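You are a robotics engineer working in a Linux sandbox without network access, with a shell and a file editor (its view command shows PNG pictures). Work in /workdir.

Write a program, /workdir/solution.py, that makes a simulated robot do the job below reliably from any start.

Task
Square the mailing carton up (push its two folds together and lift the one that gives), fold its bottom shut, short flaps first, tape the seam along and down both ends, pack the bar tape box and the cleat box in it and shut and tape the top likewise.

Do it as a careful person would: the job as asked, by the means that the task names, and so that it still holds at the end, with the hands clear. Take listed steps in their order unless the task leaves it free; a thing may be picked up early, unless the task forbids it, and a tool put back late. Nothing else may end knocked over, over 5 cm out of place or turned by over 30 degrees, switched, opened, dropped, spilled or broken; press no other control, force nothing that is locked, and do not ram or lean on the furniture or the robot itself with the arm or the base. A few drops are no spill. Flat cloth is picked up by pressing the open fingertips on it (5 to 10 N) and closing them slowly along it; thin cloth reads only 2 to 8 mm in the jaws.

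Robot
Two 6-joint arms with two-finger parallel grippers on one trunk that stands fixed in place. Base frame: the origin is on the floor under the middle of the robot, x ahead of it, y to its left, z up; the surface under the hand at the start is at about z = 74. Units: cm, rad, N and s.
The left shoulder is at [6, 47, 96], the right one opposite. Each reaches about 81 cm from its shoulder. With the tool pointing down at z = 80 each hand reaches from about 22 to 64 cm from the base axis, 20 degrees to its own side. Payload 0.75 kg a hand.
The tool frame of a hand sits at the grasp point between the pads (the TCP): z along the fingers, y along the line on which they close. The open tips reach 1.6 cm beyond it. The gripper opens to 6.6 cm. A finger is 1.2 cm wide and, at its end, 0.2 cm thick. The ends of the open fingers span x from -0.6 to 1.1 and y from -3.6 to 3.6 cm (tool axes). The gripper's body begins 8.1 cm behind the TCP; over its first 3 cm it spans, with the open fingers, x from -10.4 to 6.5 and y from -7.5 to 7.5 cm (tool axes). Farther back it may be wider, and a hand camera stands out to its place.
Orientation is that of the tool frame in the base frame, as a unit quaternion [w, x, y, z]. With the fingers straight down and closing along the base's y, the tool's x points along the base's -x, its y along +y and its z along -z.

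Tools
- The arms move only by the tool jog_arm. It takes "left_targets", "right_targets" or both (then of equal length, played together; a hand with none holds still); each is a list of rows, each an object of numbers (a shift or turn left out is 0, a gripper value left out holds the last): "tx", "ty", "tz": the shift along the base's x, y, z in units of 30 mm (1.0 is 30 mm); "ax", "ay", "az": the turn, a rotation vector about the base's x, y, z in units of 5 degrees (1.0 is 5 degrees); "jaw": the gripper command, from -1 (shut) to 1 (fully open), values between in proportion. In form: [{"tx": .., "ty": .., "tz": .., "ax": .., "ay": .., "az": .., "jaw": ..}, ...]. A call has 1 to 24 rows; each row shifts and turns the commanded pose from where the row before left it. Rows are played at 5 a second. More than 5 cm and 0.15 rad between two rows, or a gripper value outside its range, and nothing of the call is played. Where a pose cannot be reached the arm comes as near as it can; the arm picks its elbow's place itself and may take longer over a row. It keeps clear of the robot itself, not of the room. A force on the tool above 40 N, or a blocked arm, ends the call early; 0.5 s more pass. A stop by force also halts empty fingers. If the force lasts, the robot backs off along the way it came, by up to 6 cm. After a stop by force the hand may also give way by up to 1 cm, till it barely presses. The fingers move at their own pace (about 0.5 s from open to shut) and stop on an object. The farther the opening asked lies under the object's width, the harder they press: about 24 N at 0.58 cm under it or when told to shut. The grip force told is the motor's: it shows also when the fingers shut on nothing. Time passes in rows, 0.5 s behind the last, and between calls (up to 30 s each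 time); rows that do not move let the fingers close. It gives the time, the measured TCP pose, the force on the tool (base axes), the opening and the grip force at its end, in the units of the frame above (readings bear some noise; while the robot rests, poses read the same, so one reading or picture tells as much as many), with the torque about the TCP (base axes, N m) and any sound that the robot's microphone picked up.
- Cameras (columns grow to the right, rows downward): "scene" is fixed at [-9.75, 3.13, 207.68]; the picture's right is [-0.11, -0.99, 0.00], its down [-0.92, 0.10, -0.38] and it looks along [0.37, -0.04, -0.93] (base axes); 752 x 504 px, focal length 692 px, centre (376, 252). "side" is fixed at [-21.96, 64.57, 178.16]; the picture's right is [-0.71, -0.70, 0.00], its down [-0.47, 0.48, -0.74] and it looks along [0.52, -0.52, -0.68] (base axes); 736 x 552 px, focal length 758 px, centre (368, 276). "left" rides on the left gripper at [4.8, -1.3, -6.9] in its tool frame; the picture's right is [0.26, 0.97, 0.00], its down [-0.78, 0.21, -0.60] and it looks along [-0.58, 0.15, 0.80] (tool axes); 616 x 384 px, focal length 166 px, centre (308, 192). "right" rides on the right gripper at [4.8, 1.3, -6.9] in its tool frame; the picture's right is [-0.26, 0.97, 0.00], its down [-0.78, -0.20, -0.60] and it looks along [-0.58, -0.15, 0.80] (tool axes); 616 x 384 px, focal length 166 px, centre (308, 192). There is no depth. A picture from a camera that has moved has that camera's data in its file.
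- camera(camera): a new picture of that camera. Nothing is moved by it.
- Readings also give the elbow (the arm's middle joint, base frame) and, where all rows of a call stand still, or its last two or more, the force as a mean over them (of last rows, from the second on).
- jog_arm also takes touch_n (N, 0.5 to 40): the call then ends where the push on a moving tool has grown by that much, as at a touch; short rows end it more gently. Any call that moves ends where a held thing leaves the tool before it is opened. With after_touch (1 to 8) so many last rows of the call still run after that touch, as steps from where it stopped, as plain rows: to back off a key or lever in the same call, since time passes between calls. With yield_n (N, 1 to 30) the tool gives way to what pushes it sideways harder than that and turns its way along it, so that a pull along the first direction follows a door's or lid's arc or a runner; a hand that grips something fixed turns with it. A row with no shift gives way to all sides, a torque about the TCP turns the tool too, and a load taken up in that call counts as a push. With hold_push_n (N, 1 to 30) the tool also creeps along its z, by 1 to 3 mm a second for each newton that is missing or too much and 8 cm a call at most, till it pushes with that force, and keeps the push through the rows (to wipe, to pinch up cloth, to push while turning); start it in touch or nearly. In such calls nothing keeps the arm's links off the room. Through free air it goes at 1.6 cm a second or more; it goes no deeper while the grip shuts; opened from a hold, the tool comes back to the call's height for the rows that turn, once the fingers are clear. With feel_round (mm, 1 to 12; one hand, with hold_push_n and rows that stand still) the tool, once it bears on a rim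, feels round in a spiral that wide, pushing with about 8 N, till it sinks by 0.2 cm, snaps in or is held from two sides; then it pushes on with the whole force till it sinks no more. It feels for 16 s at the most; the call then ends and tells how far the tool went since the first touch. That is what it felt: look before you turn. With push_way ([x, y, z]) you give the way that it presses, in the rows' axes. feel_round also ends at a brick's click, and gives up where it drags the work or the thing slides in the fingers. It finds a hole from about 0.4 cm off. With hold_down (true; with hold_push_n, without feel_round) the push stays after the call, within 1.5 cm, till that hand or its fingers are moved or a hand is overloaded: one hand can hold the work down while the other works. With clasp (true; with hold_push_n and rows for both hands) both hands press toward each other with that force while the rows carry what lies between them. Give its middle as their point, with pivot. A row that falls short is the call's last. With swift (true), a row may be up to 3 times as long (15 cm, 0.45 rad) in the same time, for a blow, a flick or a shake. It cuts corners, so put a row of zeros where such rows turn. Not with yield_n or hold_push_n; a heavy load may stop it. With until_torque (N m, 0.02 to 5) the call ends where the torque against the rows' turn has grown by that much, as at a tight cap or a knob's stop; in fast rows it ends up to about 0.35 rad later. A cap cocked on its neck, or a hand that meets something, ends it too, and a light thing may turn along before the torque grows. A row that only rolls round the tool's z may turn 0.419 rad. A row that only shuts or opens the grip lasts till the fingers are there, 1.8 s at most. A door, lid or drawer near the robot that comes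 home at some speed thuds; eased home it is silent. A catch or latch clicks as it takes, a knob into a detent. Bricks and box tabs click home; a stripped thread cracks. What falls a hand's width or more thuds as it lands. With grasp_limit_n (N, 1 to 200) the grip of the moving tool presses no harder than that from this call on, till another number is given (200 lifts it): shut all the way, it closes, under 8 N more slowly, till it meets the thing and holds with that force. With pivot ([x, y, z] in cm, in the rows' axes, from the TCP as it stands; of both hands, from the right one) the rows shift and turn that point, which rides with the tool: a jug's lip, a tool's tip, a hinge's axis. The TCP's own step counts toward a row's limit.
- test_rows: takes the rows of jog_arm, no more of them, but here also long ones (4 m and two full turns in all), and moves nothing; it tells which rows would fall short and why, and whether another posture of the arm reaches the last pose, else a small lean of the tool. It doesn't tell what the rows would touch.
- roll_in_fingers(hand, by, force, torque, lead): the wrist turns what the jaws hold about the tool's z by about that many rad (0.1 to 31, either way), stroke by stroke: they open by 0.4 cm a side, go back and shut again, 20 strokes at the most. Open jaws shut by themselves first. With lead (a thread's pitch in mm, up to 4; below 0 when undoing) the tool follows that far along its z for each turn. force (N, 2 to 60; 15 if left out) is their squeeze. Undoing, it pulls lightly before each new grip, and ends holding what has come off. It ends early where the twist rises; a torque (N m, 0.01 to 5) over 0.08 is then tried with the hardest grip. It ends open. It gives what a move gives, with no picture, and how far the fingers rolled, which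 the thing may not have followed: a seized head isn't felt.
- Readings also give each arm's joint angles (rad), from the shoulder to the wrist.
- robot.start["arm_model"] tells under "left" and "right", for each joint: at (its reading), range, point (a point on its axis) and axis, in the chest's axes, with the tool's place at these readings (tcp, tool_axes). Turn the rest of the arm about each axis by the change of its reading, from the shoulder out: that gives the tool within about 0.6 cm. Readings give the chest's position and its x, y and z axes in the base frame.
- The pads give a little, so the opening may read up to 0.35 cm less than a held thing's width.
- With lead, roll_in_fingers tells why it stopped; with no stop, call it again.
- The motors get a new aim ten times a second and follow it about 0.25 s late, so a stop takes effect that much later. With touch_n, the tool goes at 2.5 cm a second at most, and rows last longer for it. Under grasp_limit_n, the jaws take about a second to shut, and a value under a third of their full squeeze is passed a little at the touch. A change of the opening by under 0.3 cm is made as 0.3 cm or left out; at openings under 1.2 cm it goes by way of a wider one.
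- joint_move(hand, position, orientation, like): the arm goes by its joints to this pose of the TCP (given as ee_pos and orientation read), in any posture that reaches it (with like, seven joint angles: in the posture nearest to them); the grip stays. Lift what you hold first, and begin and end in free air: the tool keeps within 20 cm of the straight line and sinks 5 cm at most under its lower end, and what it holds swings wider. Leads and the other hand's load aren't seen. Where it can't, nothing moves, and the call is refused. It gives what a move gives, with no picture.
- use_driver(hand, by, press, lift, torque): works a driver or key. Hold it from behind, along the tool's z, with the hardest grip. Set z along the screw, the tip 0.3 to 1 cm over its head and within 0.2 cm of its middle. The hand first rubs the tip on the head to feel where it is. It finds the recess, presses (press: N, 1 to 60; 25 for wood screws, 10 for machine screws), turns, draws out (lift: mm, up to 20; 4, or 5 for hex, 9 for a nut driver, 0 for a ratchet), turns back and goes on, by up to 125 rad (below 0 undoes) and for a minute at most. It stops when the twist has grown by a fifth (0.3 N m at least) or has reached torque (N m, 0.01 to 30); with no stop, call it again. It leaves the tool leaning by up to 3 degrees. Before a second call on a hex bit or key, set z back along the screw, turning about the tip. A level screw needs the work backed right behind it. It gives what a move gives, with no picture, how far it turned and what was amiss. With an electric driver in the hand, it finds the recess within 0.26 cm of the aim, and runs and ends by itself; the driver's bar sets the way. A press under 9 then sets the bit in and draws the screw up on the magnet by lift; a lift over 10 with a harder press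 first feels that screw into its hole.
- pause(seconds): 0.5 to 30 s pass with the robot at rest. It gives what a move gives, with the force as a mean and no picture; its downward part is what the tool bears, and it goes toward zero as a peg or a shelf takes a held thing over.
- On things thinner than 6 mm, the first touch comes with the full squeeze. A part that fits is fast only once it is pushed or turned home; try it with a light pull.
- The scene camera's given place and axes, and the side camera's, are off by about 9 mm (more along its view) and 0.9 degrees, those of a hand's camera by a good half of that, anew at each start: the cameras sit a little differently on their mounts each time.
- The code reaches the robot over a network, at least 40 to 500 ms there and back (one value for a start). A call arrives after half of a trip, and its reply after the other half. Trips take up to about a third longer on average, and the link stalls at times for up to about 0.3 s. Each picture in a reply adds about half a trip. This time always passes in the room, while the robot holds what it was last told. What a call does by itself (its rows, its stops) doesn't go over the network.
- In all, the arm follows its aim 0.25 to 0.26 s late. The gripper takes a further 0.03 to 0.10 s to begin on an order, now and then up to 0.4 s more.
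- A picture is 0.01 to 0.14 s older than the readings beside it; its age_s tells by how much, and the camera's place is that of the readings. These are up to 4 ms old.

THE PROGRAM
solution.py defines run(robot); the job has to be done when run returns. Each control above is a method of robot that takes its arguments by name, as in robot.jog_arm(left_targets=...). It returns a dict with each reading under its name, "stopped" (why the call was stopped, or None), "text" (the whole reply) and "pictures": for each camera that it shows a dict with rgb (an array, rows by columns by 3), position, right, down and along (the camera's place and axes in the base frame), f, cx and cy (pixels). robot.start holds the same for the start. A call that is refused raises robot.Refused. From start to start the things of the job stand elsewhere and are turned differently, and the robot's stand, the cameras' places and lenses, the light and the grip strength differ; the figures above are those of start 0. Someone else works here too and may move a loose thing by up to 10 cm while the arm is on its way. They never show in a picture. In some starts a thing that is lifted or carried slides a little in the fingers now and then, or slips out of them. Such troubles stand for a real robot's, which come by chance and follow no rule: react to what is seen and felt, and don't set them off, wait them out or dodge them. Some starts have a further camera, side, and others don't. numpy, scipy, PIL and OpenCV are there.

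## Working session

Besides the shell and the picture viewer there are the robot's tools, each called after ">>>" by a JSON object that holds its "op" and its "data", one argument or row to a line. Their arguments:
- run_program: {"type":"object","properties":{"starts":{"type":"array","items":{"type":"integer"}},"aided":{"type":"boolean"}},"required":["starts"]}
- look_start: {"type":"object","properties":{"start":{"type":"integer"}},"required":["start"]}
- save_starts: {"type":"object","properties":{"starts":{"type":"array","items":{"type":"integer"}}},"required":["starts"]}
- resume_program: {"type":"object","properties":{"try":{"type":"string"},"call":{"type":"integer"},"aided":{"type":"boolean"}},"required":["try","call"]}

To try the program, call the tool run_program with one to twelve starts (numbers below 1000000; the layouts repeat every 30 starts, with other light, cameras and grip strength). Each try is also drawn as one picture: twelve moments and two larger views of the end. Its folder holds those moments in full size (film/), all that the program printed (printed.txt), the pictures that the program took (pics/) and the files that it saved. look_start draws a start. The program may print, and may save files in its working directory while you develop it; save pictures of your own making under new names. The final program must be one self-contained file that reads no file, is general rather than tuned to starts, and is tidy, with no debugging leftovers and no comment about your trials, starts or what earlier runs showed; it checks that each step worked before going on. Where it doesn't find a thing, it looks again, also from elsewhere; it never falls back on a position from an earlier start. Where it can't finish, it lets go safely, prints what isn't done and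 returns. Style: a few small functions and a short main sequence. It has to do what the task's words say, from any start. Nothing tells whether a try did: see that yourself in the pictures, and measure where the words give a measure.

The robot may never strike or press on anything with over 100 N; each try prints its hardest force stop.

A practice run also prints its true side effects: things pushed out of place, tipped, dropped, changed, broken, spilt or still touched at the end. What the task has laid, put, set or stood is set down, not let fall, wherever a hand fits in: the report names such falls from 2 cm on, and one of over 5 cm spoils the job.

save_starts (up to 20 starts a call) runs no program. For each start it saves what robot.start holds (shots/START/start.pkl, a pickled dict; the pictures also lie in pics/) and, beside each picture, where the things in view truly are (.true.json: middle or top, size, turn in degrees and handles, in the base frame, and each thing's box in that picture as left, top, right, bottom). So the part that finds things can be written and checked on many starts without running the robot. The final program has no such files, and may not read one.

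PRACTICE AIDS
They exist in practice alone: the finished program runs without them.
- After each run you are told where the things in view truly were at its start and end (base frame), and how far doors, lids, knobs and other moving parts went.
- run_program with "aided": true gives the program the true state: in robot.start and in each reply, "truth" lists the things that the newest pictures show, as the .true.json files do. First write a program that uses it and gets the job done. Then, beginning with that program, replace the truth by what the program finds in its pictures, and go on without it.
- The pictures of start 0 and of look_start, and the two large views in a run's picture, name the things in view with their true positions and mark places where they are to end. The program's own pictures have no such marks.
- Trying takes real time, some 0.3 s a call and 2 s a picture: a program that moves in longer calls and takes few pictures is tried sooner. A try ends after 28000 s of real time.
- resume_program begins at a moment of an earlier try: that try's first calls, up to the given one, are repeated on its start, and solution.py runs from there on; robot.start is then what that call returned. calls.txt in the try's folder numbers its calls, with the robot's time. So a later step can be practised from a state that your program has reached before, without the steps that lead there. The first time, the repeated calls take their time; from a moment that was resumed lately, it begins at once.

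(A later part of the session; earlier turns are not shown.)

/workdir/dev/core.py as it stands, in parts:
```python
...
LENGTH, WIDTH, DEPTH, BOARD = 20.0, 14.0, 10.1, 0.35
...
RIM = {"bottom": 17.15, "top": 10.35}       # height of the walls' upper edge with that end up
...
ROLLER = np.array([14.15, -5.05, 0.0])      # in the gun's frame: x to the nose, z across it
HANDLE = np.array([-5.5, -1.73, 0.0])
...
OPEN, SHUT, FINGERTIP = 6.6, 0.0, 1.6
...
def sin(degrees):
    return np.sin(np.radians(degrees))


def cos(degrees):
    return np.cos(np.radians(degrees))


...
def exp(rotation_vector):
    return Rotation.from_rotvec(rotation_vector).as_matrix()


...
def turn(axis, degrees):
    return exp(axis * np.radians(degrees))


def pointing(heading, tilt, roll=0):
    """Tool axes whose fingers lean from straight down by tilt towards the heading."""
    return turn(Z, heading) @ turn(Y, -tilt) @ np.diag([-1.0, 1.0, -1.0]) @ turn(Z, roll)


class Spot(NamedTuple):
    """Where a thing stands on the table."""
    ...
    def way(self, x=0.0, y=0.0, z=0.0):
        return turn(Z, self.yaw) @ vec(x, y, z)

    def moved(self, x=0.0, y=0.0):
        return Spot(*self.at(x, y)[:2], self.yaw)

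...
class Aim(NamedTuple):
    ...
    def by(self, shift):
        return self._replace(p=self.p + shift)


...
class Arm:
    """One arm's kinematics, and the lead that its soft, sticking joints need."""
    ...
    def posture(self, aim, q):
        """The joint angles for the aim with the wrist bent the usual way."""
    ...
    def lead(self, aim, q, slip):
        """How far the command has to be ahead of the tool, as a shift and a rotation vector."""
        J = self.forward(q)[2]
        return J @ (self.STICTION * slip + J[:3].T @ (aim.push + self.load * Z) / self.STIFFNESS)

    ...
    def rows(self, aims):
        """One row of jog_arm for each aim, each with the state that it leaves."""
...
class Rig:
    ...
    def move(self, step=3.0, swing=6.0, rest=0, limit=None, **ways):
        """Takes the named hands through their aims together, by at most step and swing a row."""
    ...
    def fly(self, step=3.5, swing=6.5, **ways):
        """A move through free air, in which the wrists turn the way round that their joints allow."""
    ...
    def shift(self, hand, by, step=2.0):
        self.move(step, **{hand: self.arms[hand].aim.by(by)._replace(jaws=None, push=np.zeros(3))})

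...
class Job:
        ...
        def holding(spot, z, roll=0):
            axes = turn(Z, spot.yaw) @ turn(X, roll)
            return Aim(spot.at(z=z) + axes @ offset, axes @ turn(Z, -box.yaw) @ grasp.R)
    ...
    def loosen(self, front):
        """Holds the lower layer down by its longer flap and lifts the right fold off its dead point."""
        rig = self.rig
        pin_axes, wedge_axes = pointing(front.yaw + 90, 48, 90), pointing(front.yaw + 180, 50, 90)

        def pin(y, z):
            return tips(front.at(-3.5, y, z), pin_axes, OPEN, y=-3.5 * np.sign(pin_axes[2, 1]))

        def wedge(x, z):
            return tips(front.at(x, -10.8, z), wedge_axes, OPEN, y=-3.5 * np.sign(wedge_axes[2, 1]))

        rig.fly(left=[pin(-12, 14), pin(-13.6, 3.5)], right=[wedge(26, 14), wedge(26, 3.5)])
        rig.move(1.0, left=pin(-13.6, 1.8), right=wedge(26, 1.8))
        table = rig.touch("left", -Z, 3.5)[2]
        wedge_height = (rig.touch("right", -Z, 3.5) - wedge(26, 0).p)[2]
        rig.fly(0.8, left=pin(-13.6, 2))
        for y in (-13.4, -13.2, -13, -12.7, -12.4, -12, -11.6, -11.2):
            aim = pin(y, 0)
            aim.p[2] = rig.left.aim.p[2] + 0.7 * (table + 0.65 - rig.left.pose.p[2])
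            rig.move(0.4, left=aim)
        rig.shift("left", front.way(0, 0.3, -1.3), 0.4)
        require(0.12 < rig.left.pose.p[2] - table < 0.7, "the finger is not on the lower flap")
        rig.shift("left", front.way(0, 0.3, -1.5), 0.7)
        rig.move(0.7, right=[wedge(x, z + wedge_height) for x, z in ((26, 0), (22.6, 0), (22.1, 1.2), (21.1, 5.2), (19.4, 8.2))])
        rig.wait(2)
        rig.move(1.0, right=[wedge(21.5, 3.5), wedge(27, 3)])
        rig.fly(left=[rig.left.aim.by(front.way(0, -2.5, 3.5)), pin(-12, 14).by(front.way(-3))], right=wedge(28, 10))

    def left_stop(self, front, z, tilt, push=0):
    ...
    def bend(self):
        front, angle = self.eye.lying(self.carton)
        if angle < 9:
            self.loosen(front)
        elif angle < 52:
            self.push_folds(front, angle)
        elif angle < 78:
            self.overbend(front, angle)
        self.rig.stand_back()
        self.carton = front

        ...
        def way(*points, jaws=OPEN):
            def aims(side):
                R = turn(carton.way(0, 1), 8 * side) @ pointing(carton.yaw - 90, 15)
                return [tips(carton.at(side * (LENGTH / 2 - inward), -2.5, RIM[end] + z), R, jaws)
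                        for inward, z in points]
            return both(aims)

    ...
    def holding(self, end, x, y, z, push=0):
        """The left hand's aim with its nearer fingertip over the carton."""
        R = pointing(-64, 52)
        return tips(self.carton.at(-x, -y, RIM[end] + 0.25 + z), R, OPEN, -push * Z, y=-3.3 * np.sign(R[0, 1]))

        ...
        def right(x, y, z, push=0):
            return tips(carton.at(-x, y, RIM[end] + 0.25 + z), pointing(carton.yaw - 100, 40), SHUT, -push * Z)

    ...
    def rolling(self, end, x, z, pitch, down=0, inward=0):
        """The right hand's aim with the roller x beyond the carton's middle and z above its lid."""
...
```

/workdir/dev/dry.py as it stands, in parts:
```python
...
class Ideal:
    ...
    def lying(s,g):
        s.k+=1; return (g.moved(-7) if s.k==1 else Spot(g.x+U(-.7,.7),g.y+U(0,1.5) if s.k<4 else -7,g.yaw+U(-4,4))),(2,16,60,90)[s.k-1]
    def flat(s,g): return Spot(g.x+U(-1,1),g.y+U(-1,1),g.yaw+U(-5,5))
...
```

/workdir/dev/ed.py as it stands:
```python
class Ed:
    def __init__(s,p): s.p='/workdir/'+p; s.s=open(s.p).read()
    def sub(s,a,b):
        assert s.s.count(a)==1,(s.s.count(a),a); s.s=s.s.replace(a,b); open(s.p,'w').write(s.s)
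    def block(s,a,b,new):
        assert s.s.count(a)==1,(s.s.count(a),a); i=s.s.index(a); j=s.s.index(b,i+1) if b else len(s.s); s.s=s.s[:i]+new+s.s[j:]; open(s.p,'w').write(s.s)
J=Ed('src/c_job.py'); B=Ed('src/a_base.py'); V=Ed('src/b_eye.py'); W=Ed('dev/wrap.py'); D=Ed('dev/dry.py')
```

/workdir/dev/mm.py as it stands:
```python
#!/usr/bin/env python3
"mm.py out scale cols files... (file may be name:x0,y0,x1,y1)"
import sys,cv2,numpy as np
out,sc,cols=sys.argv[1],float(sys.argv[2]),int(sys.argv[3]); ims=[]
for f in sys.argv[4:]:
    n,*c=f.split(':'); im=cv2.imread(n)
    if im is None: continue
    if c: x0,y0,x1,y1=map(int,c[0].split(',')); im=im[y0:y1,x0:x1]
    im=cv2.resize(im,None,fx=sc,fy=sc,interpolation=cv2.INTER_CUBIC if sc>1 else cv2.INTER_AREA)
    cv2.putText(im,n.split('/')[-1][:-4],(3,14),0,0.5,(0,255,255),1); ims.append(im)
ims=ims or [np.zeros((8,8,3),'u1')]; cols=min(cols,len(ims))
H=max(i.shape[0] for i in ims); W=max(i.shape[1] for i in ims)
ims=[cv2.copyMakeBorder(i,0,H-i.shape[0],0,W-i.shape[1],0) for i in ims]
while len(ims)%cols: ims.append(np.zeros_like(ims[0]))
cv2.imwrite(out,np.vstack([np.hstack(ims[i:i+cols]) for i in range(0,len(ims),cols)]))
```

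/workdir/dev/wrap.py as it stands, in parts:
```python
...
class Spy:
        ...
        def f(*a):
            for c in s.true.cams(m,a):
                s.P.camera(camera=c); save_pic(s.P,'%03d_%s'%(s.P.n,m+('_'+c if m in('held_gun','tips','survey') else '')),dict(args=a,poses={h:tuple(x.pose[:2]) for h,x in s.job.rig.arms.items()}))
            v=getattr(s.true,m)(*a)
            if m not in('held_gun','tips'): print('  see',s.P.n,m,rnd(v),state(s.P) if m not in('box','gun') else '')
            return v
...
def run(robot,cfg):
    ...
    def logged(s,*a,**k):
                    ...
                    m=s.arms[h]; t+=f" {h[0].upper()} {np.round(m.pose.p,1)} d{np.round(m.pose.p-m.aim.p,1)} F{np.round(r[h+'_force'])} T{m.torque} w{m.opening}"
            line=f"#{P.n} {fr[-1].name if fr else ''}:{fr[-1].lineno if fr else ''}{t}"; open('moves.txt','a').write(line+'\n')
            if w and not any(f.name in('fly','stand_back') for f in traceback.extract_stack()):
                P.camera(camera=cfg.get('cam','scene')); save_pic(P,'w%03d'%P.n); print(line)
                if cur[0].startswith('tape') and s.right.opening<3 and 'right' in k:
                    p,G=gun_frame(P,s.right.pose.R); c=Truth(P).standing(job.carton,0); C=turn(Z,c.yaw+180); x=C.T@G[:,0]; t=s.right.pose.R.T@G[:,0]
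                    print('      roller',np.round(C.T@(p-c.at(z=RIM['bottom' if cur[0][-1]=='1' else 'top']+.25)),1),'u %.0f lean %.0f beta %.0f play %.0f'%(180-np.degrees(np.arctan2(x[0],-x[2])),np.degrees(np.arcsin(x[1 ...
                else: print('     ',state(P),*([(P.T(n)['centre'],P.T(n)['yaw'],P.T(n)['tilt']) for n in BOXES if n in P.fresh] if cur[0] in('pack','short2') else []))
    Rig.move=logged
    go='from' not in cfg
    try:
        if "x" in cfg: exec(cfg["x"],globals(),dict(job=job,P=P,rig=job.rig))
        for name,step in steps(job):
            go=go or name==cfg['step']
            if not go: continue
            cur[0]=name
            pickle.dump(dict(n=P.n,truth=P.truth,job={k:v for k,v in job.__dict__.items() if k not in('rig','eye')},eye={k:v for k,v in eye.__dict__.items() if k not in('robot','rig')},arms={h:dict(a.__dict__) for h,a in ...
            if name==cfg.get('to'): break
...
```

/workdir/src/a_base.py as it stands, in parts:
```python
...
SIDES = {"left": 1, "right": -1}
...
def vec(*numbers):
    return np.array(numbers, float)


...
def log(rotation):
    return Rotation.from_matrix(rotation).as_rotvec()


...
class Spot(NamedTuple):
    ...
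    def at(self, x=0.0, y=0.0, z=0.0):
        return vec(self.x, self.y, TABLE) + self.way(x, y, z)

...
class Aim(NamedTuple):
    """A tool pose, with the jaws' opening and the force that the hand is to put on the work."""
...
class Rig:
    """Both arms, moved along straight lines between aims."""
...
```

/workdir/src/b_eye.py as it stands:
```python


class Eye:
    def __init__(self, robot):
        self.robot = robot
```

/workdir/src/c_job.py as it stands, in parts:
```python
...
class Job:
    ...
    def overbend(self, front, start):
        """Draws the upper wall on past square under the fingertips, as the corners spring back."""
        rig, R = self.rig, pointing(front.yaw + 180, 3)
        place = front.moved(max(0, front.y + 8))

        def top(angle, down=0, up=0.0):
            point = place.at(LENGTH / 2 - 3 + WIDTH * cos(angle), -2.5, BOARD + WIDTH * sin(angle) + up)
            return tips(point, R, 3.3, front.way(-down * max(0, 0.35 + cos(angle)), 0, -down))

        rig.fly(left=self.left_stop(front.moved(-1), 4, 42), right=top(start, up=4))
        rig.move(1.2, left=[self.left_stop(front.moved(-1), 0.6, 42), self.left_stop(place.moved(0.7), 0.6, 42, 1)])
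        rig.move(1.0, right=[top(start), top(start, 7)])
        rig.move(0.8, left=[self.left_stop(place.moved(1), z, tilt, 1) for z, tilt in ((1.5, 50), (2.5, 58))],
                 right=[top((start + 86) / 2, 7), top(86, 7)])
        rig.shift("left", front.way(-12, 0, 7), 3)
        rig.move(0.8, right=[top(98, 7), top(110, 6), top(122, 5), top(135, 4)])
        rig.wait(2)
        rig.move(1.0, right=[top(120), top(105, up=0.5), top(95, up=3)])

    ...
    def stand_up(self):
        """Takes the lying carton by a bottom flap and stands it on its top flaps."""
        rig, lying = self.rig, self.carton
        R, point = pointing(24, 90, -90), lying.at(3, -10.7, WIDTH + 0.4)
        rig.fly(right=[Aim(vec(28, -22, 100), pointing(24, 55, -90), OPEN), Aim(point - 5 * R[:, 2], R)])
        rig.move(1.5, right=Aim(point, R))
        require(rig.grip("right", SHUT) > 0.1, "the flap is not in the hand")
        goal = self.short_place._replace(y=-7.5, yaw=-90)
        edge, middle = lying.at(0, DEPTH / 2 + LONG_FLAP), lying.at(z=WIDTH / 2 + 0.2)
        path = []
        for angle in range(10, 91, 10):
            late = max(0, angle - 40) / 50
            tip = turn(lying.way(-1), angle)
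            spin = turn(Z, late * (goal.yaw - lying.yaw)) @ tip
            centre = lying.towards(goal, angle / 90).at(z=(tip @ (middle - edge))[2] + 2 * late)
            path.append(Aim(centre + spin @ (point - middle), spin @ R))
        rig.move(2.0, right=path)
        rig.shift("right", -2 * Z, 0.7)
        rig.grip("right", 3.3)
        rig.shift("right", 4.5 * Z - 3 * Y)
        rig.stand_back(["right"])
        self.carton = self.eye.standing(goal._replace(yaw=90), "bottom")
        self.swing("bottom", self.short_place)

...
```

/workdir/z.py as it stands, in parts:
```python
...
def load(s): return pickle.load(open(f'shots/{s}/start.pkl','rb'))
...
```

>>> {"op": "resume_program", "data": {
  "try": "079_start9",
  "call": 61,
  "aided": true
}}

```text
start 9: the program ran to its end; ended at 256 s after 72 calls; force stops 0; side effects: none; picture: runs/081_start9/film.png
truly, at the start (base frame, cm): mailing carton middle [43.7, -9.6, 74.2], turned -48.0 degrees; bar tape box middle [52.0, 12.0, 76.5], turned -90.0 degrees; mailing carton inside top [40.4, -12.6, 81.3], turned -48.0 degrees; cleat box middle [41.8, 11.4, 75.5], turned -82.0 degrees; mailing carton left bottom flap middle [35.6, -13.0, 74.8], turned to 0.0 degrees (shut 90.0, open 0.0); mailing carton front bottom flap middle [37.3, -15.5, 74.2], turned to 0.0 degrees (shut 90.0, open 0.0); mailing carton left wall middle [41.7, -7.4, 74.8], turned to 2.0 degrees (shut 90.0, open 0.0); mailing carton back bottom flap middle [46.7, -25.8, 75.1], turned to 0.0 degrees (shut 90.0, open 0.0); mailing carton back wall middle [53.1, -20.0, 75.1], turned to 178.0 degrees (shut 90.0, open 0.0); mailing carton left top flap middle [47.8, -1.9, 74.8], turned to 0.0 degrees (shut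 90.0, open 0.0); mailing carton front top flap middle [50.1, -3.8, 74.2], turned to 0.0 degrees (shut 90.0, open 0.0); mailing carton back top flap middle [59.5, -14.2, 75.1], turned to 0.0 degrees (shut 90.0, open 0.0); red tape gun middle [46.1, -50.5, 76.9], turned 11.0 degrees
truly, at the end (base frame, cm): mailing carton middle [41.9, -10.2, 74.2], turned -92.0 degrees; bar tape box middle [51.8, 27.0, 76.5], turned -89.0 degrees; mailing carton inside top [37.5, -10.0, 81.3], turned -92.0 degrees; cleat box middle [35.4, 27.2, 75.5], turned -89.0 degrees; mailing carton back bottom flap middle [33.3, -10.2, 88.6], turned to -0.8 degrees (shut 90.0, open 0.0); mailing carton right bottom flap middle [33.4, -20.2, 81.3], turned to 0.8 degrees (shut 90.0, open 0.0); mailing carton back wall middle [41.9, -10.4, 88.5], turned to 91.2 degrees (shut 90.0, open 0.0); mailing carton right wall middle [41.6, -20.5, 81.4], turned to 88.8 degrees (shut 90.0, open 0.0); mailing carton front bottom flap middle [33.3, -9.9, 74.2], turned to 0.7 degrees (shut 90.0, open 0.0); mailing carton left bottom flap middle [34.0, 0.1, 81.4], turned to -0.2 degrees (shut 90.0, open 0.0); mailing carton right top flap middle [49.9, -20.7, 81.3], turned to 0.6 degrees (shut 90.0, open 0.0); mailing carton back top flap middle [50.5, -10.7, 88.5], turned to 0.1 degrees (shut 90.0, open 0.0); mailing carton left wall middle [42.2, -0.1, 81.4], turned to 88.8 degrees (shut 90.0, open 0.0); mailing carton front top flap middle [50.6, -10.4, 74.2], turned to 1.0 degrees (shut 90.0, open 0.0); mailing carton left top flap middle [50.4, -0.3, 81.4], turned to -1.1 degrees (shut 90.0, open 0.0); red tape gun middle [46.1, -50.5, 76.9], turned 11.0 degrees
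truly, parts that move: mailing carton left bottom flap turns from 90 (shut) to 0 (open) degrees: 0 at the start, -0.2 to 3.1 on the way, -0.2 at the end; mailing carton front bottom flap turns from 90 (shut) to 0 (open) degrees: 0 at the start, -0.9 to 0.8 on the way, 0.7 at the end; mailing carton left wall turns from 90 (shut) to 0 (open) degrees: 2 at the start, 2 to 135 on the way, 88.8 at the end; mailing carton back bottom flap turns from 90 (shut) to 0 (open) degrees: 0 at the start, -3.7 to 0 on the way, -0.8 at the end; mailing carton back wall turns from 90 (shut) to 0 (open) degrees: 178 at the start, 45 to 178 on the way, 91.2 at the end; mailing carton left top flap turns from 90 (shut) to 0 (open) degrees: 0 at the start, -1.1 to 0 on the way, -1.1 at the end; mailing carton front top flap turns from 90 (shut) to 0 (open) degrees: 0 at the start, 0 to 1 on the way, 1 at the end; mailing carton back top flap turns from 90 (shut) to 0 (open) degrees: 0 at the start, 0 to 0.1 on the way, 0.1 at the end
```

```bash
cd /workdir && d=$(dev/last); cut -c1-230 $d/log.txt;  grep "loosen" $d/moves.txt | cut -c1-110 | tail -9
```

```text
== loosen 61 t 135.6 real 0
  see 62 lying ((43.4, -1.4, -83.0), 2.0) box [43.4, -1.4, 74.2] yaw -83 tilt 0 wall 2.0 b:0,?,0,0 t:0,0,0,0
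== push 96 t 184.0 real 59
  see 97 lying ((42.2, 5.0, -89.0), 9.8) box [42.2, 5.0, 74.2] yaw -89 tilt 0 wall 9.8 b:-0,?,0,-1 t:0,0,0,0
#99 push_folds:481 L [42.2 16.4 75.8] d[ 0.2 -0.3  0.2] F[-0.  1.  3.] T[-0.03  0.08 -0.06] w6.59 R [ 42.7 -22.1  77.1] d[-0.   0.1  0.2] F[ 2. -1.  3.] T[-0.07  0.09 -0.03] w6.59
      box [42.2, 5.0, 74.2] yaw -89 tilt 0 wall 9.8 b:-0,?,1,-1 t:-1,0,1,0
#101 push_folds:482 R [ 43.8 -14.9  84.5] d[ 1.2 -1.5  0.6] F[ -6. -21.  10.] T[0.18 0.23 0.65] w6.59
      box [43.1, 6.1, 74.2] yaw -89 tilt 0 wall 45.3 b:-0,?,1,-1 t:-1,0,1,0
#103 push_folds:483 L [41.9 17.3 78.8] d[-0.1  0.  -0.2] F[-1.  3.  2.] T[ 0.26  0.   -0.04] w6.59 R [42.  -2.1 85.6] d[-0.4  0.7 -0.2] F[ -9. -14.   0.] T[ 0.11 -0.01  0.14] w6.59
      box [42.3, 3.2, 74.5] yaw -89 tilt 2 wall 121.6 b:-0,1,1,-1 t:-1,1,1,0
#106 push_folds:486 R [ 42.7 -16.3  89.7] d[ 0.1  0.1 -0.4] F[ 0. -1. -5.] T[ 0.09 -0.08  0.05] w6.59
      box [42.0, 4.5, 74.2] yaw -92 tilt 0 wall 70.3 b:-0,1,1,-1 t:-1,1,1,0
#108 push_folds:487 L [41.9 21.  82.8] d[ 0.  -0.3 -0.2] F[ 4. -2. -7.] T[ 0.03 -0.12  0.06] w6.59
      box [42.0, 4.5, 74.2] yaw -92 tilt 0 wall 70.3 b:-0,1,1,-1 t:-1,1,1,0
== bend 111 t 215.0 real 105
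  see 112 lying ((42.0, 4.5, -92.0), 70.3) box [42.0, 4.5, 74.2] yaw -92 tilt 0 wall 70.3 b:-0,1,1,-1 t:-1,1,1,0
#114 overbend:499 L [41.9  2.9 75.8] d[-0.1  0.  -0.4] F[-6.  7.  4.] T[-0.09  0.04 -0.08] w6.59
      box [41.8, -8.4, 74.2] yaw -91 tilt 0 wall 67.8 b:-0,1,1,-1 t:-1,1,1,0
#116 overbend:500 R [ 38.8 -19.7  89.2] d[ 0.1 -0.   0.1] F[-1. -6. 14.] T[-0.3  -0.19 -0.2 ] w3.28
      box [41.8, -8.4, 74.2] yaw -91 tilt 0 wall 68.2 b:-0,1,1,-1 t:-1,1,1,0
#118 overbend:501 L [42.   3.1 77.2] d[ 0.   0.1 -0.6] F[ 1. -0.  3.] T[ 0.12 -0.05  0.05] w6.59 R [ 38.9 -15.6  90.1] d[0.1 0.4 0.2] F[-4. -7.  9.] T[ 0.06 -0.21 -0.01] w3.31
      box [41.8, -8.4, 74.2] yaw -91 tilt 0 wall 85.5 b:-0,1,1,-1 t:-1,1,1,0
#120 overbend:503 L [42.6 15.1 84.4] d[ 0.3  0.  -0.5] F[ 7. -2. -5.] T[ 0.05 -0.1   0.1 ] w6.59
      box [41.8, -8.4, 74.2] yaw -91 tilt 0 wall 85.6 b:-0,1,1,-1 t:-1,1,1,0
#122 overbend:504 R [39.7 -5.4 86. ] d[ 0.5 -0.3  0.1] F[ -7. -11.  10.] T[ 0.02 -0.17  0.  ] w3.28
      box [42.3, -9.3, 74.2] yaw -92 tilt 0 wall 135.0 b:-0,1,1,-1 t:-1,1,1,0
#125 overbend:506 R [ 39.2 -13.6  92.6] d[ 0.4  0.1 -0.3] F[ 8.  8. -1.] T[ 0.03 -0.12 -0.07] w3.28
      box [41.9, -10.2, 74.2] yaw -92 tilt 0 wall 88.8 b:-0,1,1,-1 t:-1,1,1,0
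== square 127 t 245.8 real 150
  see 128 lying ((41.9, -10.2, -92.0), 88.8) box [41.9, -10.2, 74.2] yaw -92 tilt 0 wall 88.8 b:-0,1,1,-1 t:-1,1,1,0
== stand 128 t 245.8 real 150
SHORT right row 1 (row 1: the arm would meet the robot's body; short by 1.1 cm and 0.087 rad)
SHORT right row 1 (row 1: the arm would meet the robot's body; short by 1.6 cm and 0.07 rad)
TROUBLE stand the flap is not in the hand [('stand_up', 529), ('require', 38)]
box [41.9, -10.2, 74.2] yaw -92 tilt 0 wall 88.8 b:-0,1,1,-1 t:-1,1,1,0
end 133 real 159
#86 loosen:458 L [32.   0.6 78.4] d[ 0.2 -0.1  0.3] F[-1.  5.  2.] T[-0.02  0.06  0.18] w6.59
#87 loosen:458 L [32.3  0.6 78.4] d[ 0.1 -0.1  0.3] F[-2.  6.  3.] T[0.01 0.03 0.21] w6.59
#88 loosen:458 L [32.6  0.7 78.4] d[-0.  -0.1  0.3] F[-3.  7.  2.] T[-0.04  0.05  0.17] w6.59
#89 loosen:458 L [33.   0.8 78.4] d[ 0.  -0.   0.3] F[-2.  6.  3.] T[-0.01  0.04  0.19] w6.59
#90 loosen:459 L [33.4  0.5 78.1] d[ 0.1 -0.4  1.3] F[-5.  9. 12.] T[0.28 0.22 0.05] w6.52
#91 loosen:461 L [33.8 -0.1 78.1] d[ 0.2 -1.   2.7] F[-7. 12. 23.] T[0.38 0.46 0.01] w6.41
#92 loosen:462 R [ 35.1 -21.6  84.9] d[ 0.2 -0.7 -0.7] F[  1.  -2. -11.] T[ 0.07 -0.14 -0.03] w6.59
#94 loosen:464 R [ 35.7 -28.6  80.6] d[-0.1 -0.1 -0.1] F[-0.  1.  2.] T[-0.1   0.01 -0.18] w6.59
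#95 loosen:465 L [31.9  3.4 91.8] d[ 0.  -0.4  0.1] F[ 1. -9. -3.] T[-0.15 -0.06 -0.09] w6.59 R [ 36.  -29.6  
```

```bash
cd /workdir && grep stand_up $(dev/last)/moves.txt | cut -c1-120; PYTHONPATH=dev python3 - <<'E'
from ed import *
W.sub('''    Rig.move=logged
''','''    def split(s,*a,**k):
        hs=[h for h in SIDES if h in k]; fr=[f.name for f in traceback.extract_stack()]
        if len(hs)==1 and isinstance(k[hs[0]],list) and set(fr)&set(cfg.get('split','').split(',')) and 'fly' not in fr:
            for aim in k[hs[0]]: logged(s,*a,**{**k,hs[0]:aim})
        else: logged(s,*a,**k)
    Rig.move=split
''')
E
cat > /tmp/x.py <<'E'
def probe(rig,P,hand,aims):
    a=rig.arms[hand]; last=a.command; rows=[]
    for m in aims:
        n=np.r_[(m.p-last.p)/3,np.degrees(log(m.R@last.R.T))/5]; rows.append(dict(zip(("tx","ty","tz","ax","ay","az"),n.tolist()))); last=m
    return P.rb.test_rows(**{hand+'_targets':rows})['text']
for x in (41,44):
  for y in (-10,-5,0):
    for hd in (24,40):
        c=Spot(x,y,-90); R,pt=pointing(hd,90,-90),c.at(3,-10.7,14.4)
        print(x,y,hd,probe(rig,P,'right',[Aim(vec(28,-22,100),pointing(24,55,-90)),Aim(pt-4*R[:,2],R),Aim(pt,R)])[:170].replace('\n',' '))
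E
dev/prep from=081:stand to=stand "x=exec(open('/tmp/x.py').read(),{**globals(),**locals()})"
```

```text
#130 stand_up:527 R [ 26.8 -16.2  89.8] d[ 0.3 -1.3  1.4] F[-1.  2.  3.] T[-0.11  0.14 -0.01] w6.59
#131 stand_up:528 R [ 26.9 -16.1  89.8] d[-4.2 -3.3  1.4] F[-0.  2.  3.] T[-0.16  0.17  0.01] w6.59
#132 stand_up:529 R [ 26.9 -16.2  89.8] d[-4.2 -3.4  1.4] F[-1.  1.  3.] T[-0.04  0.03  0.05] w0.0
resume 081_start9 call 128
```

>>> {"op": "resume_program", "data": {
  "try": "081_start9",
  "call": 128,
  "aided": true
}}

```text
start 9: the program ran to its end; ended at 248 s after 12 calls; force stops 0; side effects: none; picture: runs/082_start9/film.png
truly, at the start (base frame, cm): mailing carton middle [43.7, -9.6, 74.2], turned -48.0 degrees; bar tape box middle [52.0, 12.0, 76.5], turned -90.0 degrees; mailing carton inside top [40.4, -12.6, 81.3], turned -48.0 degrees; cleat box middle [41.8, 11.4, 75.5], turned -82.0 degrees; mailing carton left bottom flap middle [35.6, -13.0, 74.8], turned to 0.0 degrees (shut 90.0, open 0.0); mailing carton front bottom flap middle [37.3, -15.5, 74.2], turned to 0.0 degrees (shut 90.0, open 0.0); mailing carton left wall middle [41.7, -7.4, 74.8], turned to 2.0 degrees (shut 90.0, open 0.0); mailing carton back bottom flap middle [46.7, -25.8, 75.1], turned to 0.0 degrees (shut 90.0, open 0.0); mailing carton back wall middle [53.1, -20.0, 75.1], turned to 178.0 degrees (shut 90.0, open 0.0); mailing carton left top flap middle [47.8, -1.9, 74.8], turned to 0.0 degrees (shut 90.0, open 0.0); mailing carton front top flap middle [50.1, -3.8, 74.2], turned to 0.0 degrees (shut 90.0, open 0.0); mailing carton back top flap middle [59.5, -14.2, 75.1], turned to 0.0 degrees (shut 90.0, open 0.0); red tape gun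 middle [46.1, -50.5, 76.9], turned 11.0 degrees
truly, at the end (base frame, cm): mailing carton middle [41.9, -10.2, 74.2], turned -92.0 degrees; bar tape box middle [51.8, 27.0, 76.5], turned -89.0 degrees; mailing carton inside top [37.5, -10.0, 81.3], turned -92.0 degrees; cleat box middle [35.4, 27.2, 75.5], turned -89.0 degrees; mailing carton right bottom flap middle [33.4, -20.2, 81.3], turned to 0.8 degrees (shut 90.0, open 0.0); mailing carton right wall middle [41.6, -20.5, 81.4], turned to 88.8 degrees (shut 90.0, open 0.0); mailing carton back bottom flap middle [33.3, -10.2, 88.6], turned to -0.8 degrees (shut 90.0, open 0.0); red tape gun middle [46.1, -50.5, 76.9], turned 11.0 degrees; mailing carton back wall middle [41.9, -10.4, 88.5], turned to 91.2 degrees (shut 90.0, open 0.0); mailing carton right top flap middle [49.9, -20.7, 81.3], turned to 0.6 degrees (shut 90.0, open 0.0); mailing carton back top flap middle [50.5, -10.7, 88.5], turned to 0.1 degrees (shut 90.0, open 0.0); mailing carton front bottom flap middle [33.3, -9.9, 74.2], turned to 0.7 degrees (shut 90.0, open 0.0)
truly, parts that move: mailing carton left bottom flap turns from 90 (shut) to 0 (open) degrees: 0 at the start, -0.2 to 3.1 on the way, -0.2 at the end; mailing carton front bottom flap turns from 90 (shut) to 0 (open) degrees: 0 at the start, -0.9 to 0.8 on the way, 0.7 at the end; mailing carton left wall turns from 90 (shut) to 0 (open) degrees: 2 at the start, 2 to 135 on the way, 88.8 at the end; mailing carton back bottom flap turns from 90 (shut) to 0 (open) degrees: 0 at the start, -3.7 to 0 on the way, -0.8 at the end; mailing carton back wall turns from 90 (shut) to 0 (open) degrees: 178 at the start, 45 to 178 on the way, 91.2 at the end; mailing carton left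 top flap turns from 90 (shut) to 0 (open) degrees: 0 at the start, -1.1 to 0 on the way, -1.1 at the end; mailing carton front top flap turns from 90 (shut) to 0 (open) degrees: 0 at the start, 0 to 1 on the way, 1 at the end; mailing carton back top flap turns from 90 (shut) to 0 (open) degrees: 0 at the start, 0 to 0.1 on the way, 0.1 at the end
```

```bash
cd /workdir && d=$(dev/last); cut -c1-200 $d/log.txt; dev/prep from=079_start9:loosen to=push watch=loosen split=loosen "x=Rig.touch=(lambda f:lambda *a:(watch.clear(),f(*a))[1])(Rig.touch) if 0 else Rig.touch"
```

```text
41 -10 24 right hand would fall short: row 2, 3 (row 2: the arm would meet the robot's body; short by 1.4 cm and 0.052 rad; another posture of the arm reaches the last pose)
41 -10 40 every row is in reach
41 -5 24 right hand would fall short: row 2, 3 (row 2: the arm would meet the robot's body; short by 1.7 cm and 0.052 rad; another posture of the arm reaches the last pose)
41 -5 40 every row is in reach
41 0 24 right hand would fall short: row 2, 3 (row 2: the arm would meet the robot's body; short by 2.1 cm and 0.052 rad; another posture of the arm reaches the last pose)
41 0 40 every row is in reach
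44 -10 24 every row is in reach
44 -10 40 every row is in reach
44 -5 24 every row is in reach
44 -5 40 every row is in reach
44 0 24 every row is in reach
44 0 40 every row is in reach
end 128 real 3
resume 079_start9 call 61
```

```bash
cd /workdir && PYTHONPATH=dev python3 - <<'E'
from ed import *
J.sub("pointing(24, 90, -90), lying","pointing(36, 90, -90), lying")
J.sub("pointing(24, 55, -90)","pointing(36, 55, -90)")
J.sub("place = front.moved(max(0, front.y + 8))","place = front.moved(max(0, front.y + front.x - 38.5))")
E
python3 dev/dry.py 0 2 5 9 13 20 2>&1 | cut -c1-170 | grep -v "long_flaps\|tape"; dev/prep from=079_start9:loosen to=push watch=loosen split=loosen
```

```text
0 warn ('stand_up:539', 'right') [ 39.94 -10.21 100.6 ] [ 0.85  0.04  1.97 -0.27  0.22 -0.81] 0.0 0.7
0 dry done 229 calls 2485 rows
2 TROUBLE stand a way is out of the arm's reach [('stand_up', 543), ('stand_back', 313), ('fly', 284), ('move', 248), ('rows', 190), ('req', 48)]
2 warn ('stand_up:539', 'right') [ 47.31 -10.61  98.74] [ 0.49  0.43  1.4  -2.33 -1.04  1.74] 0.0 0.1
2 warn ('stand_up:540', 'right') [ 47.09 -10.76  96.29] [ 0.49  0.45  1.45 -2.31 -1.    1.69] 0.0 0.0
2 warn ('stand_up:541', 'right') [ 47.09 -10.76  96.29] [ 0.49  0.45  1.45 -2.31 -1.    1.69] 0.0 0.0
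2 warn ('stand_up:542', 'right') [ 47.24 -13.73 102.16] [ 0.44  0.35  1.42 -2.35 -1.11  1.73] 0.0 0.0
2 dry done 74 calls 743 rows
5 warn ('stand_up:539', 'right') [ 41.01 -10.2  101.09] [ 0.78  0.05  1.97  0.41  0.17 -1.35] 0.0 1.0
5 dry done 230 calls 2454 rows
9 warn ('stand_up:539', 'right') [ 40.51 -10.15 100.59] [ 0.83  0.05  1.97 -0.21  0.19 -0.85] 0.0 0.9
9 dry done 112 calls 1159 rows
13 TROUBLE over a place is out of the arm's reach [('turn_over', 719), ('fly', 276), ('posture', 162), ('req', 48)]
13 warn ('stand_up:539', 'right') [ 41.05 -10.19 101.13] [ 0.79  0.05  1.96  0.3   0.2  -1.25] 0.0 0.6
13 dry done 141 calls 1496 rows
20 warn ('stand_up:539', 'right') [ 40.95 -10.34 100.51] [ 0.82  0.06  1.95 -0.17  0.22 -0.91] 0.0 0.7
20 dry done 228 calls 2518 rows
resume 079_start9 call 61
```

>>> {"op": "resume_program", "data": {
  "try": "079_start9",
  "call": 61,
  "aided": true
}}

```text
start 9: the program ran to its end; ended at 196 s after 74 calls; force stops 0; side effects: none; picture: runs/083_start9/film.png
truly, at the start (base frame, cm): mailing carton middle [43.7, -9.6, 74.2], turned -48.0 degrees; bar tape box middle [52.0, 12.0, 76.5], turned -90.0 degrees; mailing carton inside top [40.4, -12.6, 81.3], turned -48.0 degrees; cleat box middle [41.8, 11.4, 75.5], turned -82.0 degrees; mailing carton left bottom flap middle [35.6, -13.0, 74.8], turned to 0.0 degrees (shut 90.0, open 0.0); mailing carton front bottom flap middle [37.3, -15.5, 74.2], turned to 0.0 degrees (shut 90.0, open 0.0); mailing carton left wall middle [41.7, -7.4, 74.8], turned to 2.0 degrees (shut 90.0, open 0.0); mailing carton back bottom flap middle [46.7, -25.8, 75.1], turned to 0.0 degrees (shut 90.0, open 0.0); mailing carton back wall middle [53.1, -20.0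, 75.1], turned to 178.0 degrees (shut 90.0, open 0.0); mailing carton left top flap middle [47.8, -1.9, 74.8], turned to 0.0 degrees (shut 90.0, open 0.0); mailing carton front top flap middle [50.1, -3.8, 74.2], turned to 0.0 degrees (shut 90.0, open 0.0); mailing carton back top flap middle [59.5, -14.2, 75.1], turned to 0.0 degrees (shut 90.0, open 0.0); red tape gun middle [46.1, -50.5, 76.9], turned 11.0 degrees
truly, at the end (base frame, cm): mailing carton middle [42.2, 4.9, 74.2], turned -89.0 degrees; bar tape box middle [51.8, 27.0, 76.5], turned -89.0 degrees; mailing carton inside top [37.7, 4.8, 81.3], turned -89.0 degrees; cleat box middle [35.4, 27.2, 75.5], turned -89.0 degrees; red tape gun middle [46.1, -50.5, 76.9], turned 11.0 degrees; mailing carton right bottom flap middle [34.2, -12.2, 75.4], turned to 0.8 degrees (shut 90.0, open 0.0); mailing carton back bottom flap middle [33.7, -9.1, 77.0], turned to -0.9 degrees (shut 90.0, open 0.0); mailing carton back wall middle [42.4, -8.9, 76.9], turned to 170.2 degrees (shut 90.0, open 0.0); mailing carton left bottom flap middle [33.9, 7.9, 75.8], turned to -0.2 degrees (shut 90.0, open 0.0); mailing carton left wall middle [42.1, 8.0, 75.8], turned to 9.8 degrees (shut 90.0, open 0.0)
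truly, parts that move: mailing carton left bottom flap turns from 90 (shut) to 0 (open) degrees: 0 at the start, -0.2 to 2.7 on the way, -0.2 at the end; mailing carton front bottom flap turns from 90 (shut) to 0 (open) degrees: 0 at the start, -0.5 to 0 on the way, 0 at the end; mailing carton left wall turns from 90 (shut) to 0 (open) degrees: 2 at the start, 2 to 35.3 on the way, 9.8 at the end; mailing carton back bottom flap turns from 90 (shut) to 0 (open) degrees: 0 at the start, -3.7 to 0 on the way, -0.9 at the end; mailing carton back wall turns from 90 (shut) to 0 (open) degrees: 178 at the start, 144.7 to 178 on the way, 170.2 at the end; mailing carton left top flap turns from 90 (shut) to 0 (open) degrees: 0 at the start, 0 to 0 on the way, 0 at the end; mailing carton front top flap turns from 90 (shut) to 0 (open) degrees: 0 at the start, 0 to 0.2 on the way, 0.2 at the end; mailing carton back top flap turns from 90 (shut) to 0 (open) degrees: 0 at the start, 0 to 0 on the way, 0 at the end
```

```bash
cd /workdir && d=$(dev/last); cut -c1-110 $d/log.txt | tail -24; python3 dev/mm.py m.png 1.5 3 $(ls $d/w*.png | tail -7 | head -6 | sed 's/$/:200,150,540,400/')
```

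```text
      box [43.5, -1.4, 74.2] yaw -84 tilt 0 wall 2.0 b:0,?,0,0 t:0,0,0,0
#111 loosen:458 L [32.6  0.7 78.5] d[ 0.  -0.1  0.4] F[-3.  8.  3.] T[-0.04  0.05  0.17] w6.59
      box [43.9, -1.3, 74.2] yaw -85 tilt 0 wall 2.0 b:0,?,0,0 t:0,0,0,0
#113 loosen:458 L [33.   0.8 78.5] d[-0.  -0.   0.4] F[-2.  8.  4.] T[0.   0.04 0.19] w6.59
      box [44.1, -1.3, 74.2] yaw -87 tilt 0 wall 2.0 b:0,?,0,0 t:0,0,0,0
#115 loosen:459 L [33.4  0.5 78.1] d[ 0.1 -0.4  1.4] F[-5.  9. 13.] T[0.3  0.24 0.03] w6.52
      box [44.5, -1.6, 74.2] yaw -87 tilt 0 wall 2.0 b:0,?,-0,0 t:0,0,0,0
#117 loosen:461 L [33.7 -0.  78.1] d[ 0.1 -1.   2.8] F[-7. 11. 23.] T[0.41 0.44 0.04] w6.41
      box [44.9, -2.2, 74.2] yaw -87 tilt 0 wall 2.0 b:0,?,-0,0 t:0,0,0,0
#119 loosen:462 R [ 35.6 -27.5  77.5] d[-0.1 -0.   0. ] F[ 5.  0. -5.] T[0.13 0.01 0.09] w6.59
      box [45.0, -2.2, 74.2] yaw -87 tilt 0 wall 2.0 b:0,?,-0,0 t:0,0,0,0
#121 loosen:462 R [ 35.4 -24.6  77.5] d[ 0.1 -0.4  0. ] F[-6. -5.  6.] T[-0.04  0.04  0.15] w6.59
      box [45.0, -2.2, 74.2] yaw -87 tilt 0 wall 2.0 b:0,?,-0,-0 t:0,0,0,0
#123 loosen:462 R [ 35.3 -24.3  78.4] d[ 0.1 -0.6 -0.2] F[ 4. -2. -8.] T[ 0.03 -0.08  0.01] w6.59
      box [45.0, -2.2, 74.2] yaw -87 tilt 0 wall 6.8 b:0,?,-0,-0 t:0,0,0,0
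#125 loosen:462 R [ 35.2 -23.2  82.2] d[ 0.1 -0.6 -0.4] F[ 3. -1. -8.] T[-0.1  -0.2  -0.12] w6.59
      box [45.0, -2.2, 74.2] yaw -87 tilt 0 wall 23.6 b:0,?,-0,-1 t:0,0,0,0
#127 loosen:462 R [ 35.1 -21.7  84.9] d[ 0.2 -0.8 -0.8] F[  2.  -3. -10.] T[ 0.14 -0.01  0.06] w6.59
      box [45.0, -2.3, 74.2] yaw -87 tilt 0 wall 35.2 b:3,?,-0,-3 t:0,0,0,0
#130 loosen:464 R [ 35.1 -23.1  81.2] d[-0.1 -0.1 -0. ] F[2. 2. 2.] T[0.04 0.11 0.08] w6.59
      box [45.1, -2.3, 74.2] yaw -87 tilt 0 wall 19.4 b:1,?,-0,-1 t:0,0,0,0
#132 loosen:464 R [ 35.8 -28.6  80.6] d[-0.1 -0.1 -0.1] F[1. 1. 3.] T[-0.11  0.   -0.17] w6.59
      box [45.1, -2.3, 74.2] yaw -87 tilt 0 wall 14.2 b:1,?,-0,-1 t:0,0,0,0
end 135 real 90
```

View /workdir/m.png

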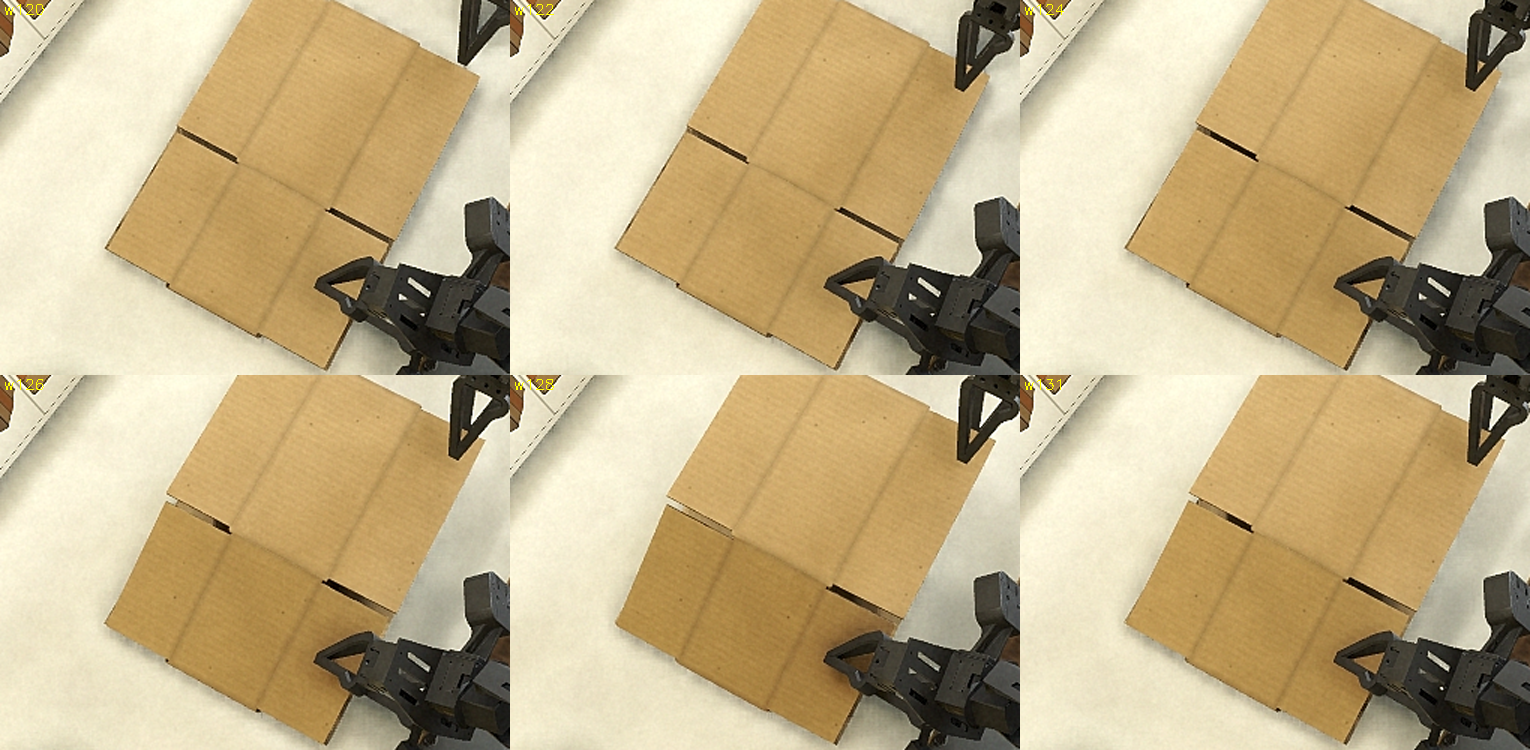

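```bash
cd /workdir && PYTHONPATH=dev python3 - <<'E'
from ed import *
J.sub("R, point = pointing(36, 90, -90), lying.at(3, -10.7, WIDTH + 0.4)","heading = np.interp(lying.x, (42, 44.5), (34, 24))\n        R, point = pointing(heading, 90, -90), lying.at(3, -10.7, WIDTH + 0.4)")
J.sub("pointing(36, 55, -90), OPEN), Aim(point - 5 * R[:, 2], R)","pointing(heading, 55, -90), OPEN), Aim(point - 4.5 * R[:, 2], R)")
J.sub('''        rig.shift("left", front.way(0, 0.3, -1.3), 0.4)
''','''        lightly = rig.left.aim
        rig.shift("left", front.way(0, 0.3, -1.3), 0.4)
''')
J.sub('''        rig.shift("left", front.way(0, 0.3, -1.5), 0.7)
''','''        rig.shift("left", front.way(0, 0.2, -1.0), 0.7)
''')
J.sub('''        rig.fly(left=[rig.left.aim.by(front.way(0, -2.5, 3.5)), pin(-12, 14).by(front.way(-3))], right=wedge(28, 10))
''','''        rig.move(0.8, left=[lightly.by(0.3 * Z), lightly.by(front.way(0, -2.5, 0.6))])
        rig.fly(left=[rig.left.aim.by(3 * Z), pin(-13, 14)], right=wedge(28, 10))
''')
J.sub("if angle < 9:","if angle < 5:")
D.sub("(g.moved(-7) if s.k==1","(g.moved(-7,1.5) if s.k==1")
E
cat > dev/reach.py <<'E'
import sys,os,pickle; sys.path.insert(0,'/workdir/dev'); os.system('/workdir/dev/build')
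from core import *
class R: start=pickle.load(open('/workdir/shots/0/start.pkl','rb'))
job=Job(R); rig=job.rig
def held(beta):
    G=turn(Y,beta)@np.array([[0,0,-1.],[0,-1,0],[1,0,0]])@np.diag([1,1,-1.]); G[:,2]=np.cross(G[:,0],G[:,1]); return vec(0,0,1.1)+G@(ROLLER-HANDLE),G
def margin(arm,aim):
    "how far (cm) the commanded wrist is inside the reach"
    q=None
    try: q=arm.posture(aim,np.array([.8 if arm is rig.left else .4,.7,1,0,1,0])); l=arm.lead(aim,q,0*q); aim=Aim(aim.p+l[:3],exp(l[3:])@aim.R)
    except Trouble: pass
    w=aim.p-20*aim.R[:,2]-arm.points[1]; r=np.hypot(*w[:2]); z=w[2]
    up=1.22; L1,L2=30.6,30.0; e=vec(np.sin(up+.197),np.cos(up+.197))*L1
    return min(L1+L2-.5-np.hypot(r,z), L2-np.hypot(r-e[0],z-e[1]) if z<r*e[1]/e[0] else 9)
job.held_gun=held(25); rig.right.load=4.5
for end in RIM:
  print(end,'near wall / hold / hold2 margins for yaw 173,180,187')
  for x in (38,40,42):
    for y in (-17,-19,-21,-23):
        t=''
        for yaw in (173,180,187):
            job.carton=Spot(x,y,yaw)
            a=min(margin(rig.right,job.rolling(end,*p)) for p in ((14,2.5,165),(14,-5,172),(10,-1,175,0,4),(11.5,2.4,168)))
            b=margin(rig.left,job.holding(end,-3.5,-1.7,0,20)); c=margin(rig.left,job.holding(end,-1,5,0,20))
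            t+=f' | {a:5.1f} {b:5.1f} {c:5.1f}'
        print(x,y,t)
E
python3 dev/reach.py; python3 -c "
import sys,pickle; sys.path.insert(0,'dev')
from core import *
a=Arm(pickle.load(open('shots/0/start.pkl','rb'))['arm_model']['left'],vec(0,0,96)); print(a.points,a.rest)"
```

```text
bottom near wall / hold / hold2 margins for yaw 173,180,187
38 -17  |   4.9   5.4   9.4 |   3.5   4.9   9.7 |   2.1   4.4   9.8
38 -19  |   5.5   3.5   7.7 |   4.2   3.0   7.9 |   2.8   2.6   8.1
38 -21  |   6.1   1.6   5.9 |   4.7   1.1   6.2 |   3.4   0.6   6.3
38 -23  |   6.6  -0.3   4.1 |   5.3  -0.5   4.4 |   4.0  -1.0   4.5
40 -17  |   3.4   4.5   8.3 |   2.0   4.0   8.6 |   0.6   3.5   8.8
40 -19  |   4.0   2.6   6.6 |   2.7   2.1   6.8 |   1.3   1.6   7.0
40 -21  |   4.6   0.7   4.9 |   3.2   0.2   5.1 |   1.9  -0.3   5.3
40 -23  |   5.0  -0.8   3.1 |   3.7  -1.3   3.3 |   2.4  -1.8   3.5
42 -17  |   1.9   3.5   7.1 |   0.5   3.0   7.4 |  -0.8   2.5   7.6
42 -19  |   2.5   1.6   5.4 |   1.1   1.1   5.7 |  -0.2   0.6   5.9
42 -21  |   3.0  -0.3   3.7 |   1.7  -0.8   4.0 |   0.3  -0.9   4.2
42 -23  |   3.5  -1.7   2.0 |   2.1  -2.2   2.3 |   0.8  -2.7   2.4
top near wall / hold / hold2 margins for yaw 173,180,187
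38 -17  |   8.7   5.1   9.1 |   7.2   4.6   9.4 |   5.7   4.1   9.6
38 -19  |   9.0   3.3   7.4 |   7.9   2.8   7.6 |   6.4   2.3   7.8
38 -21  |   9.0   1.4   5.6 |   8.5   0.9   5.9 |   7.1   0.4   6.0
38 -23  |   9.0  -0.6   3.9 |   9.0  -1.1   4.1 |   7.7  -0.4   4.2
40 -17  |   7.1   4.2   8.0 |   5.6   3.7   8.3 |   4.1   3.2   8.5
40 -19  |   7.7   2.3   6.3 |   6.2   1.8   6.6 |   4.8   1.4   6.8
40 -21  |   8.3   0.5   4.6 |   6.8  -0.0   4.8 |   5.4  -0.6   5.0
40 -23  |   8.8  -0.3   2.8 |   7.4  -0.7   3.1 |   6.0  -1.2   3.2
42 -17  |   5.5   3.2   6.8 |   4.0   2.7   7.1 |   2.4   2.2   7.4
42 -19  |   6.1   1.4   5.2 |   4.6   0.9   5.5 |   3.1   0.4   5.7
42 -21  |   6.7  -0.5   3.5 |   5.2  -1.0   3.7 |   3.7  -0.3   3.9
42 -23  |   7.1  -1.1   1.7 |   5.7  -1.6   2.0 |   4.3  -2.1   2.2
[[  6.    47.    91.19]
 [  6.    47.    96.  ]
 [ 13.48  33.69 122.5 ]
 [ 23.15  16.45 125.53]
 [ 27.99   7.83 127.05]
 [ 27.88   8.02 116.58]] [1.05924e+00 3.26730e-01 1.09188e+00 5.20000e-04 1.74376e+00 1.05558e+00]
```

```bash
cd /workdir && cat > /tmp/x.py <<'E'
def probe(rig,P,hand,aims):
    a=rig.arms[hand]; last=a.command; rows=[]
    for m in aims:
        n=np.r_[(m.p-last.p)/3,np.degrees(log(m.R@last.R.T))/5]; rows.append(dict(zip(("tx","ty","tz","ax","ay","az"),n.tolist()))); last=m
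    return P.rb.test_rows(**{hand+'_targets':rows})['text'].replace('right hand would fall short:','').replace("the arm would meet the robot's",'')
G=turn(Y,25)@np.array([[0,0,-1.],[0,-1,0],[1,0,0]])@np.diag([1,1,-1.]); G[:,2]=np.cross(G[:,0],G[:,1]); job.held_gun=vec(0,0,1.1)+G@(ROLLER-HANDLE),G
for end in RIM:
 for x in (36,39):
  for y in (-13,-17):
    for yaw in (170,190):
        job.carton=Spot(x,y,yaw)
        A=[Aim(vec(40,-40,105),pointing(200,-30))]+[job.rolling(end,*p) for p in ((0,4,165),(-14,1,163),(-14.5,0,145),(-14.5,-1.2,122),(-10,-4.5,122),(-10,-6,140),(-12,-6,155),(-18,-3,155),(-18,5,160))]
        print(end,x,y,yaw,A[4].p.round(),(A[4].p-20*A[4].R[:,2]).round(),probe(rig,P,'right',A)[:100].replace('\n',' '))
E
dev/prep from=081:stand to=stand "x=exec(open('/tmp/x.py').read(),{**globals(),**locals()})"
```

```text
resume 081_start9 call 128
```

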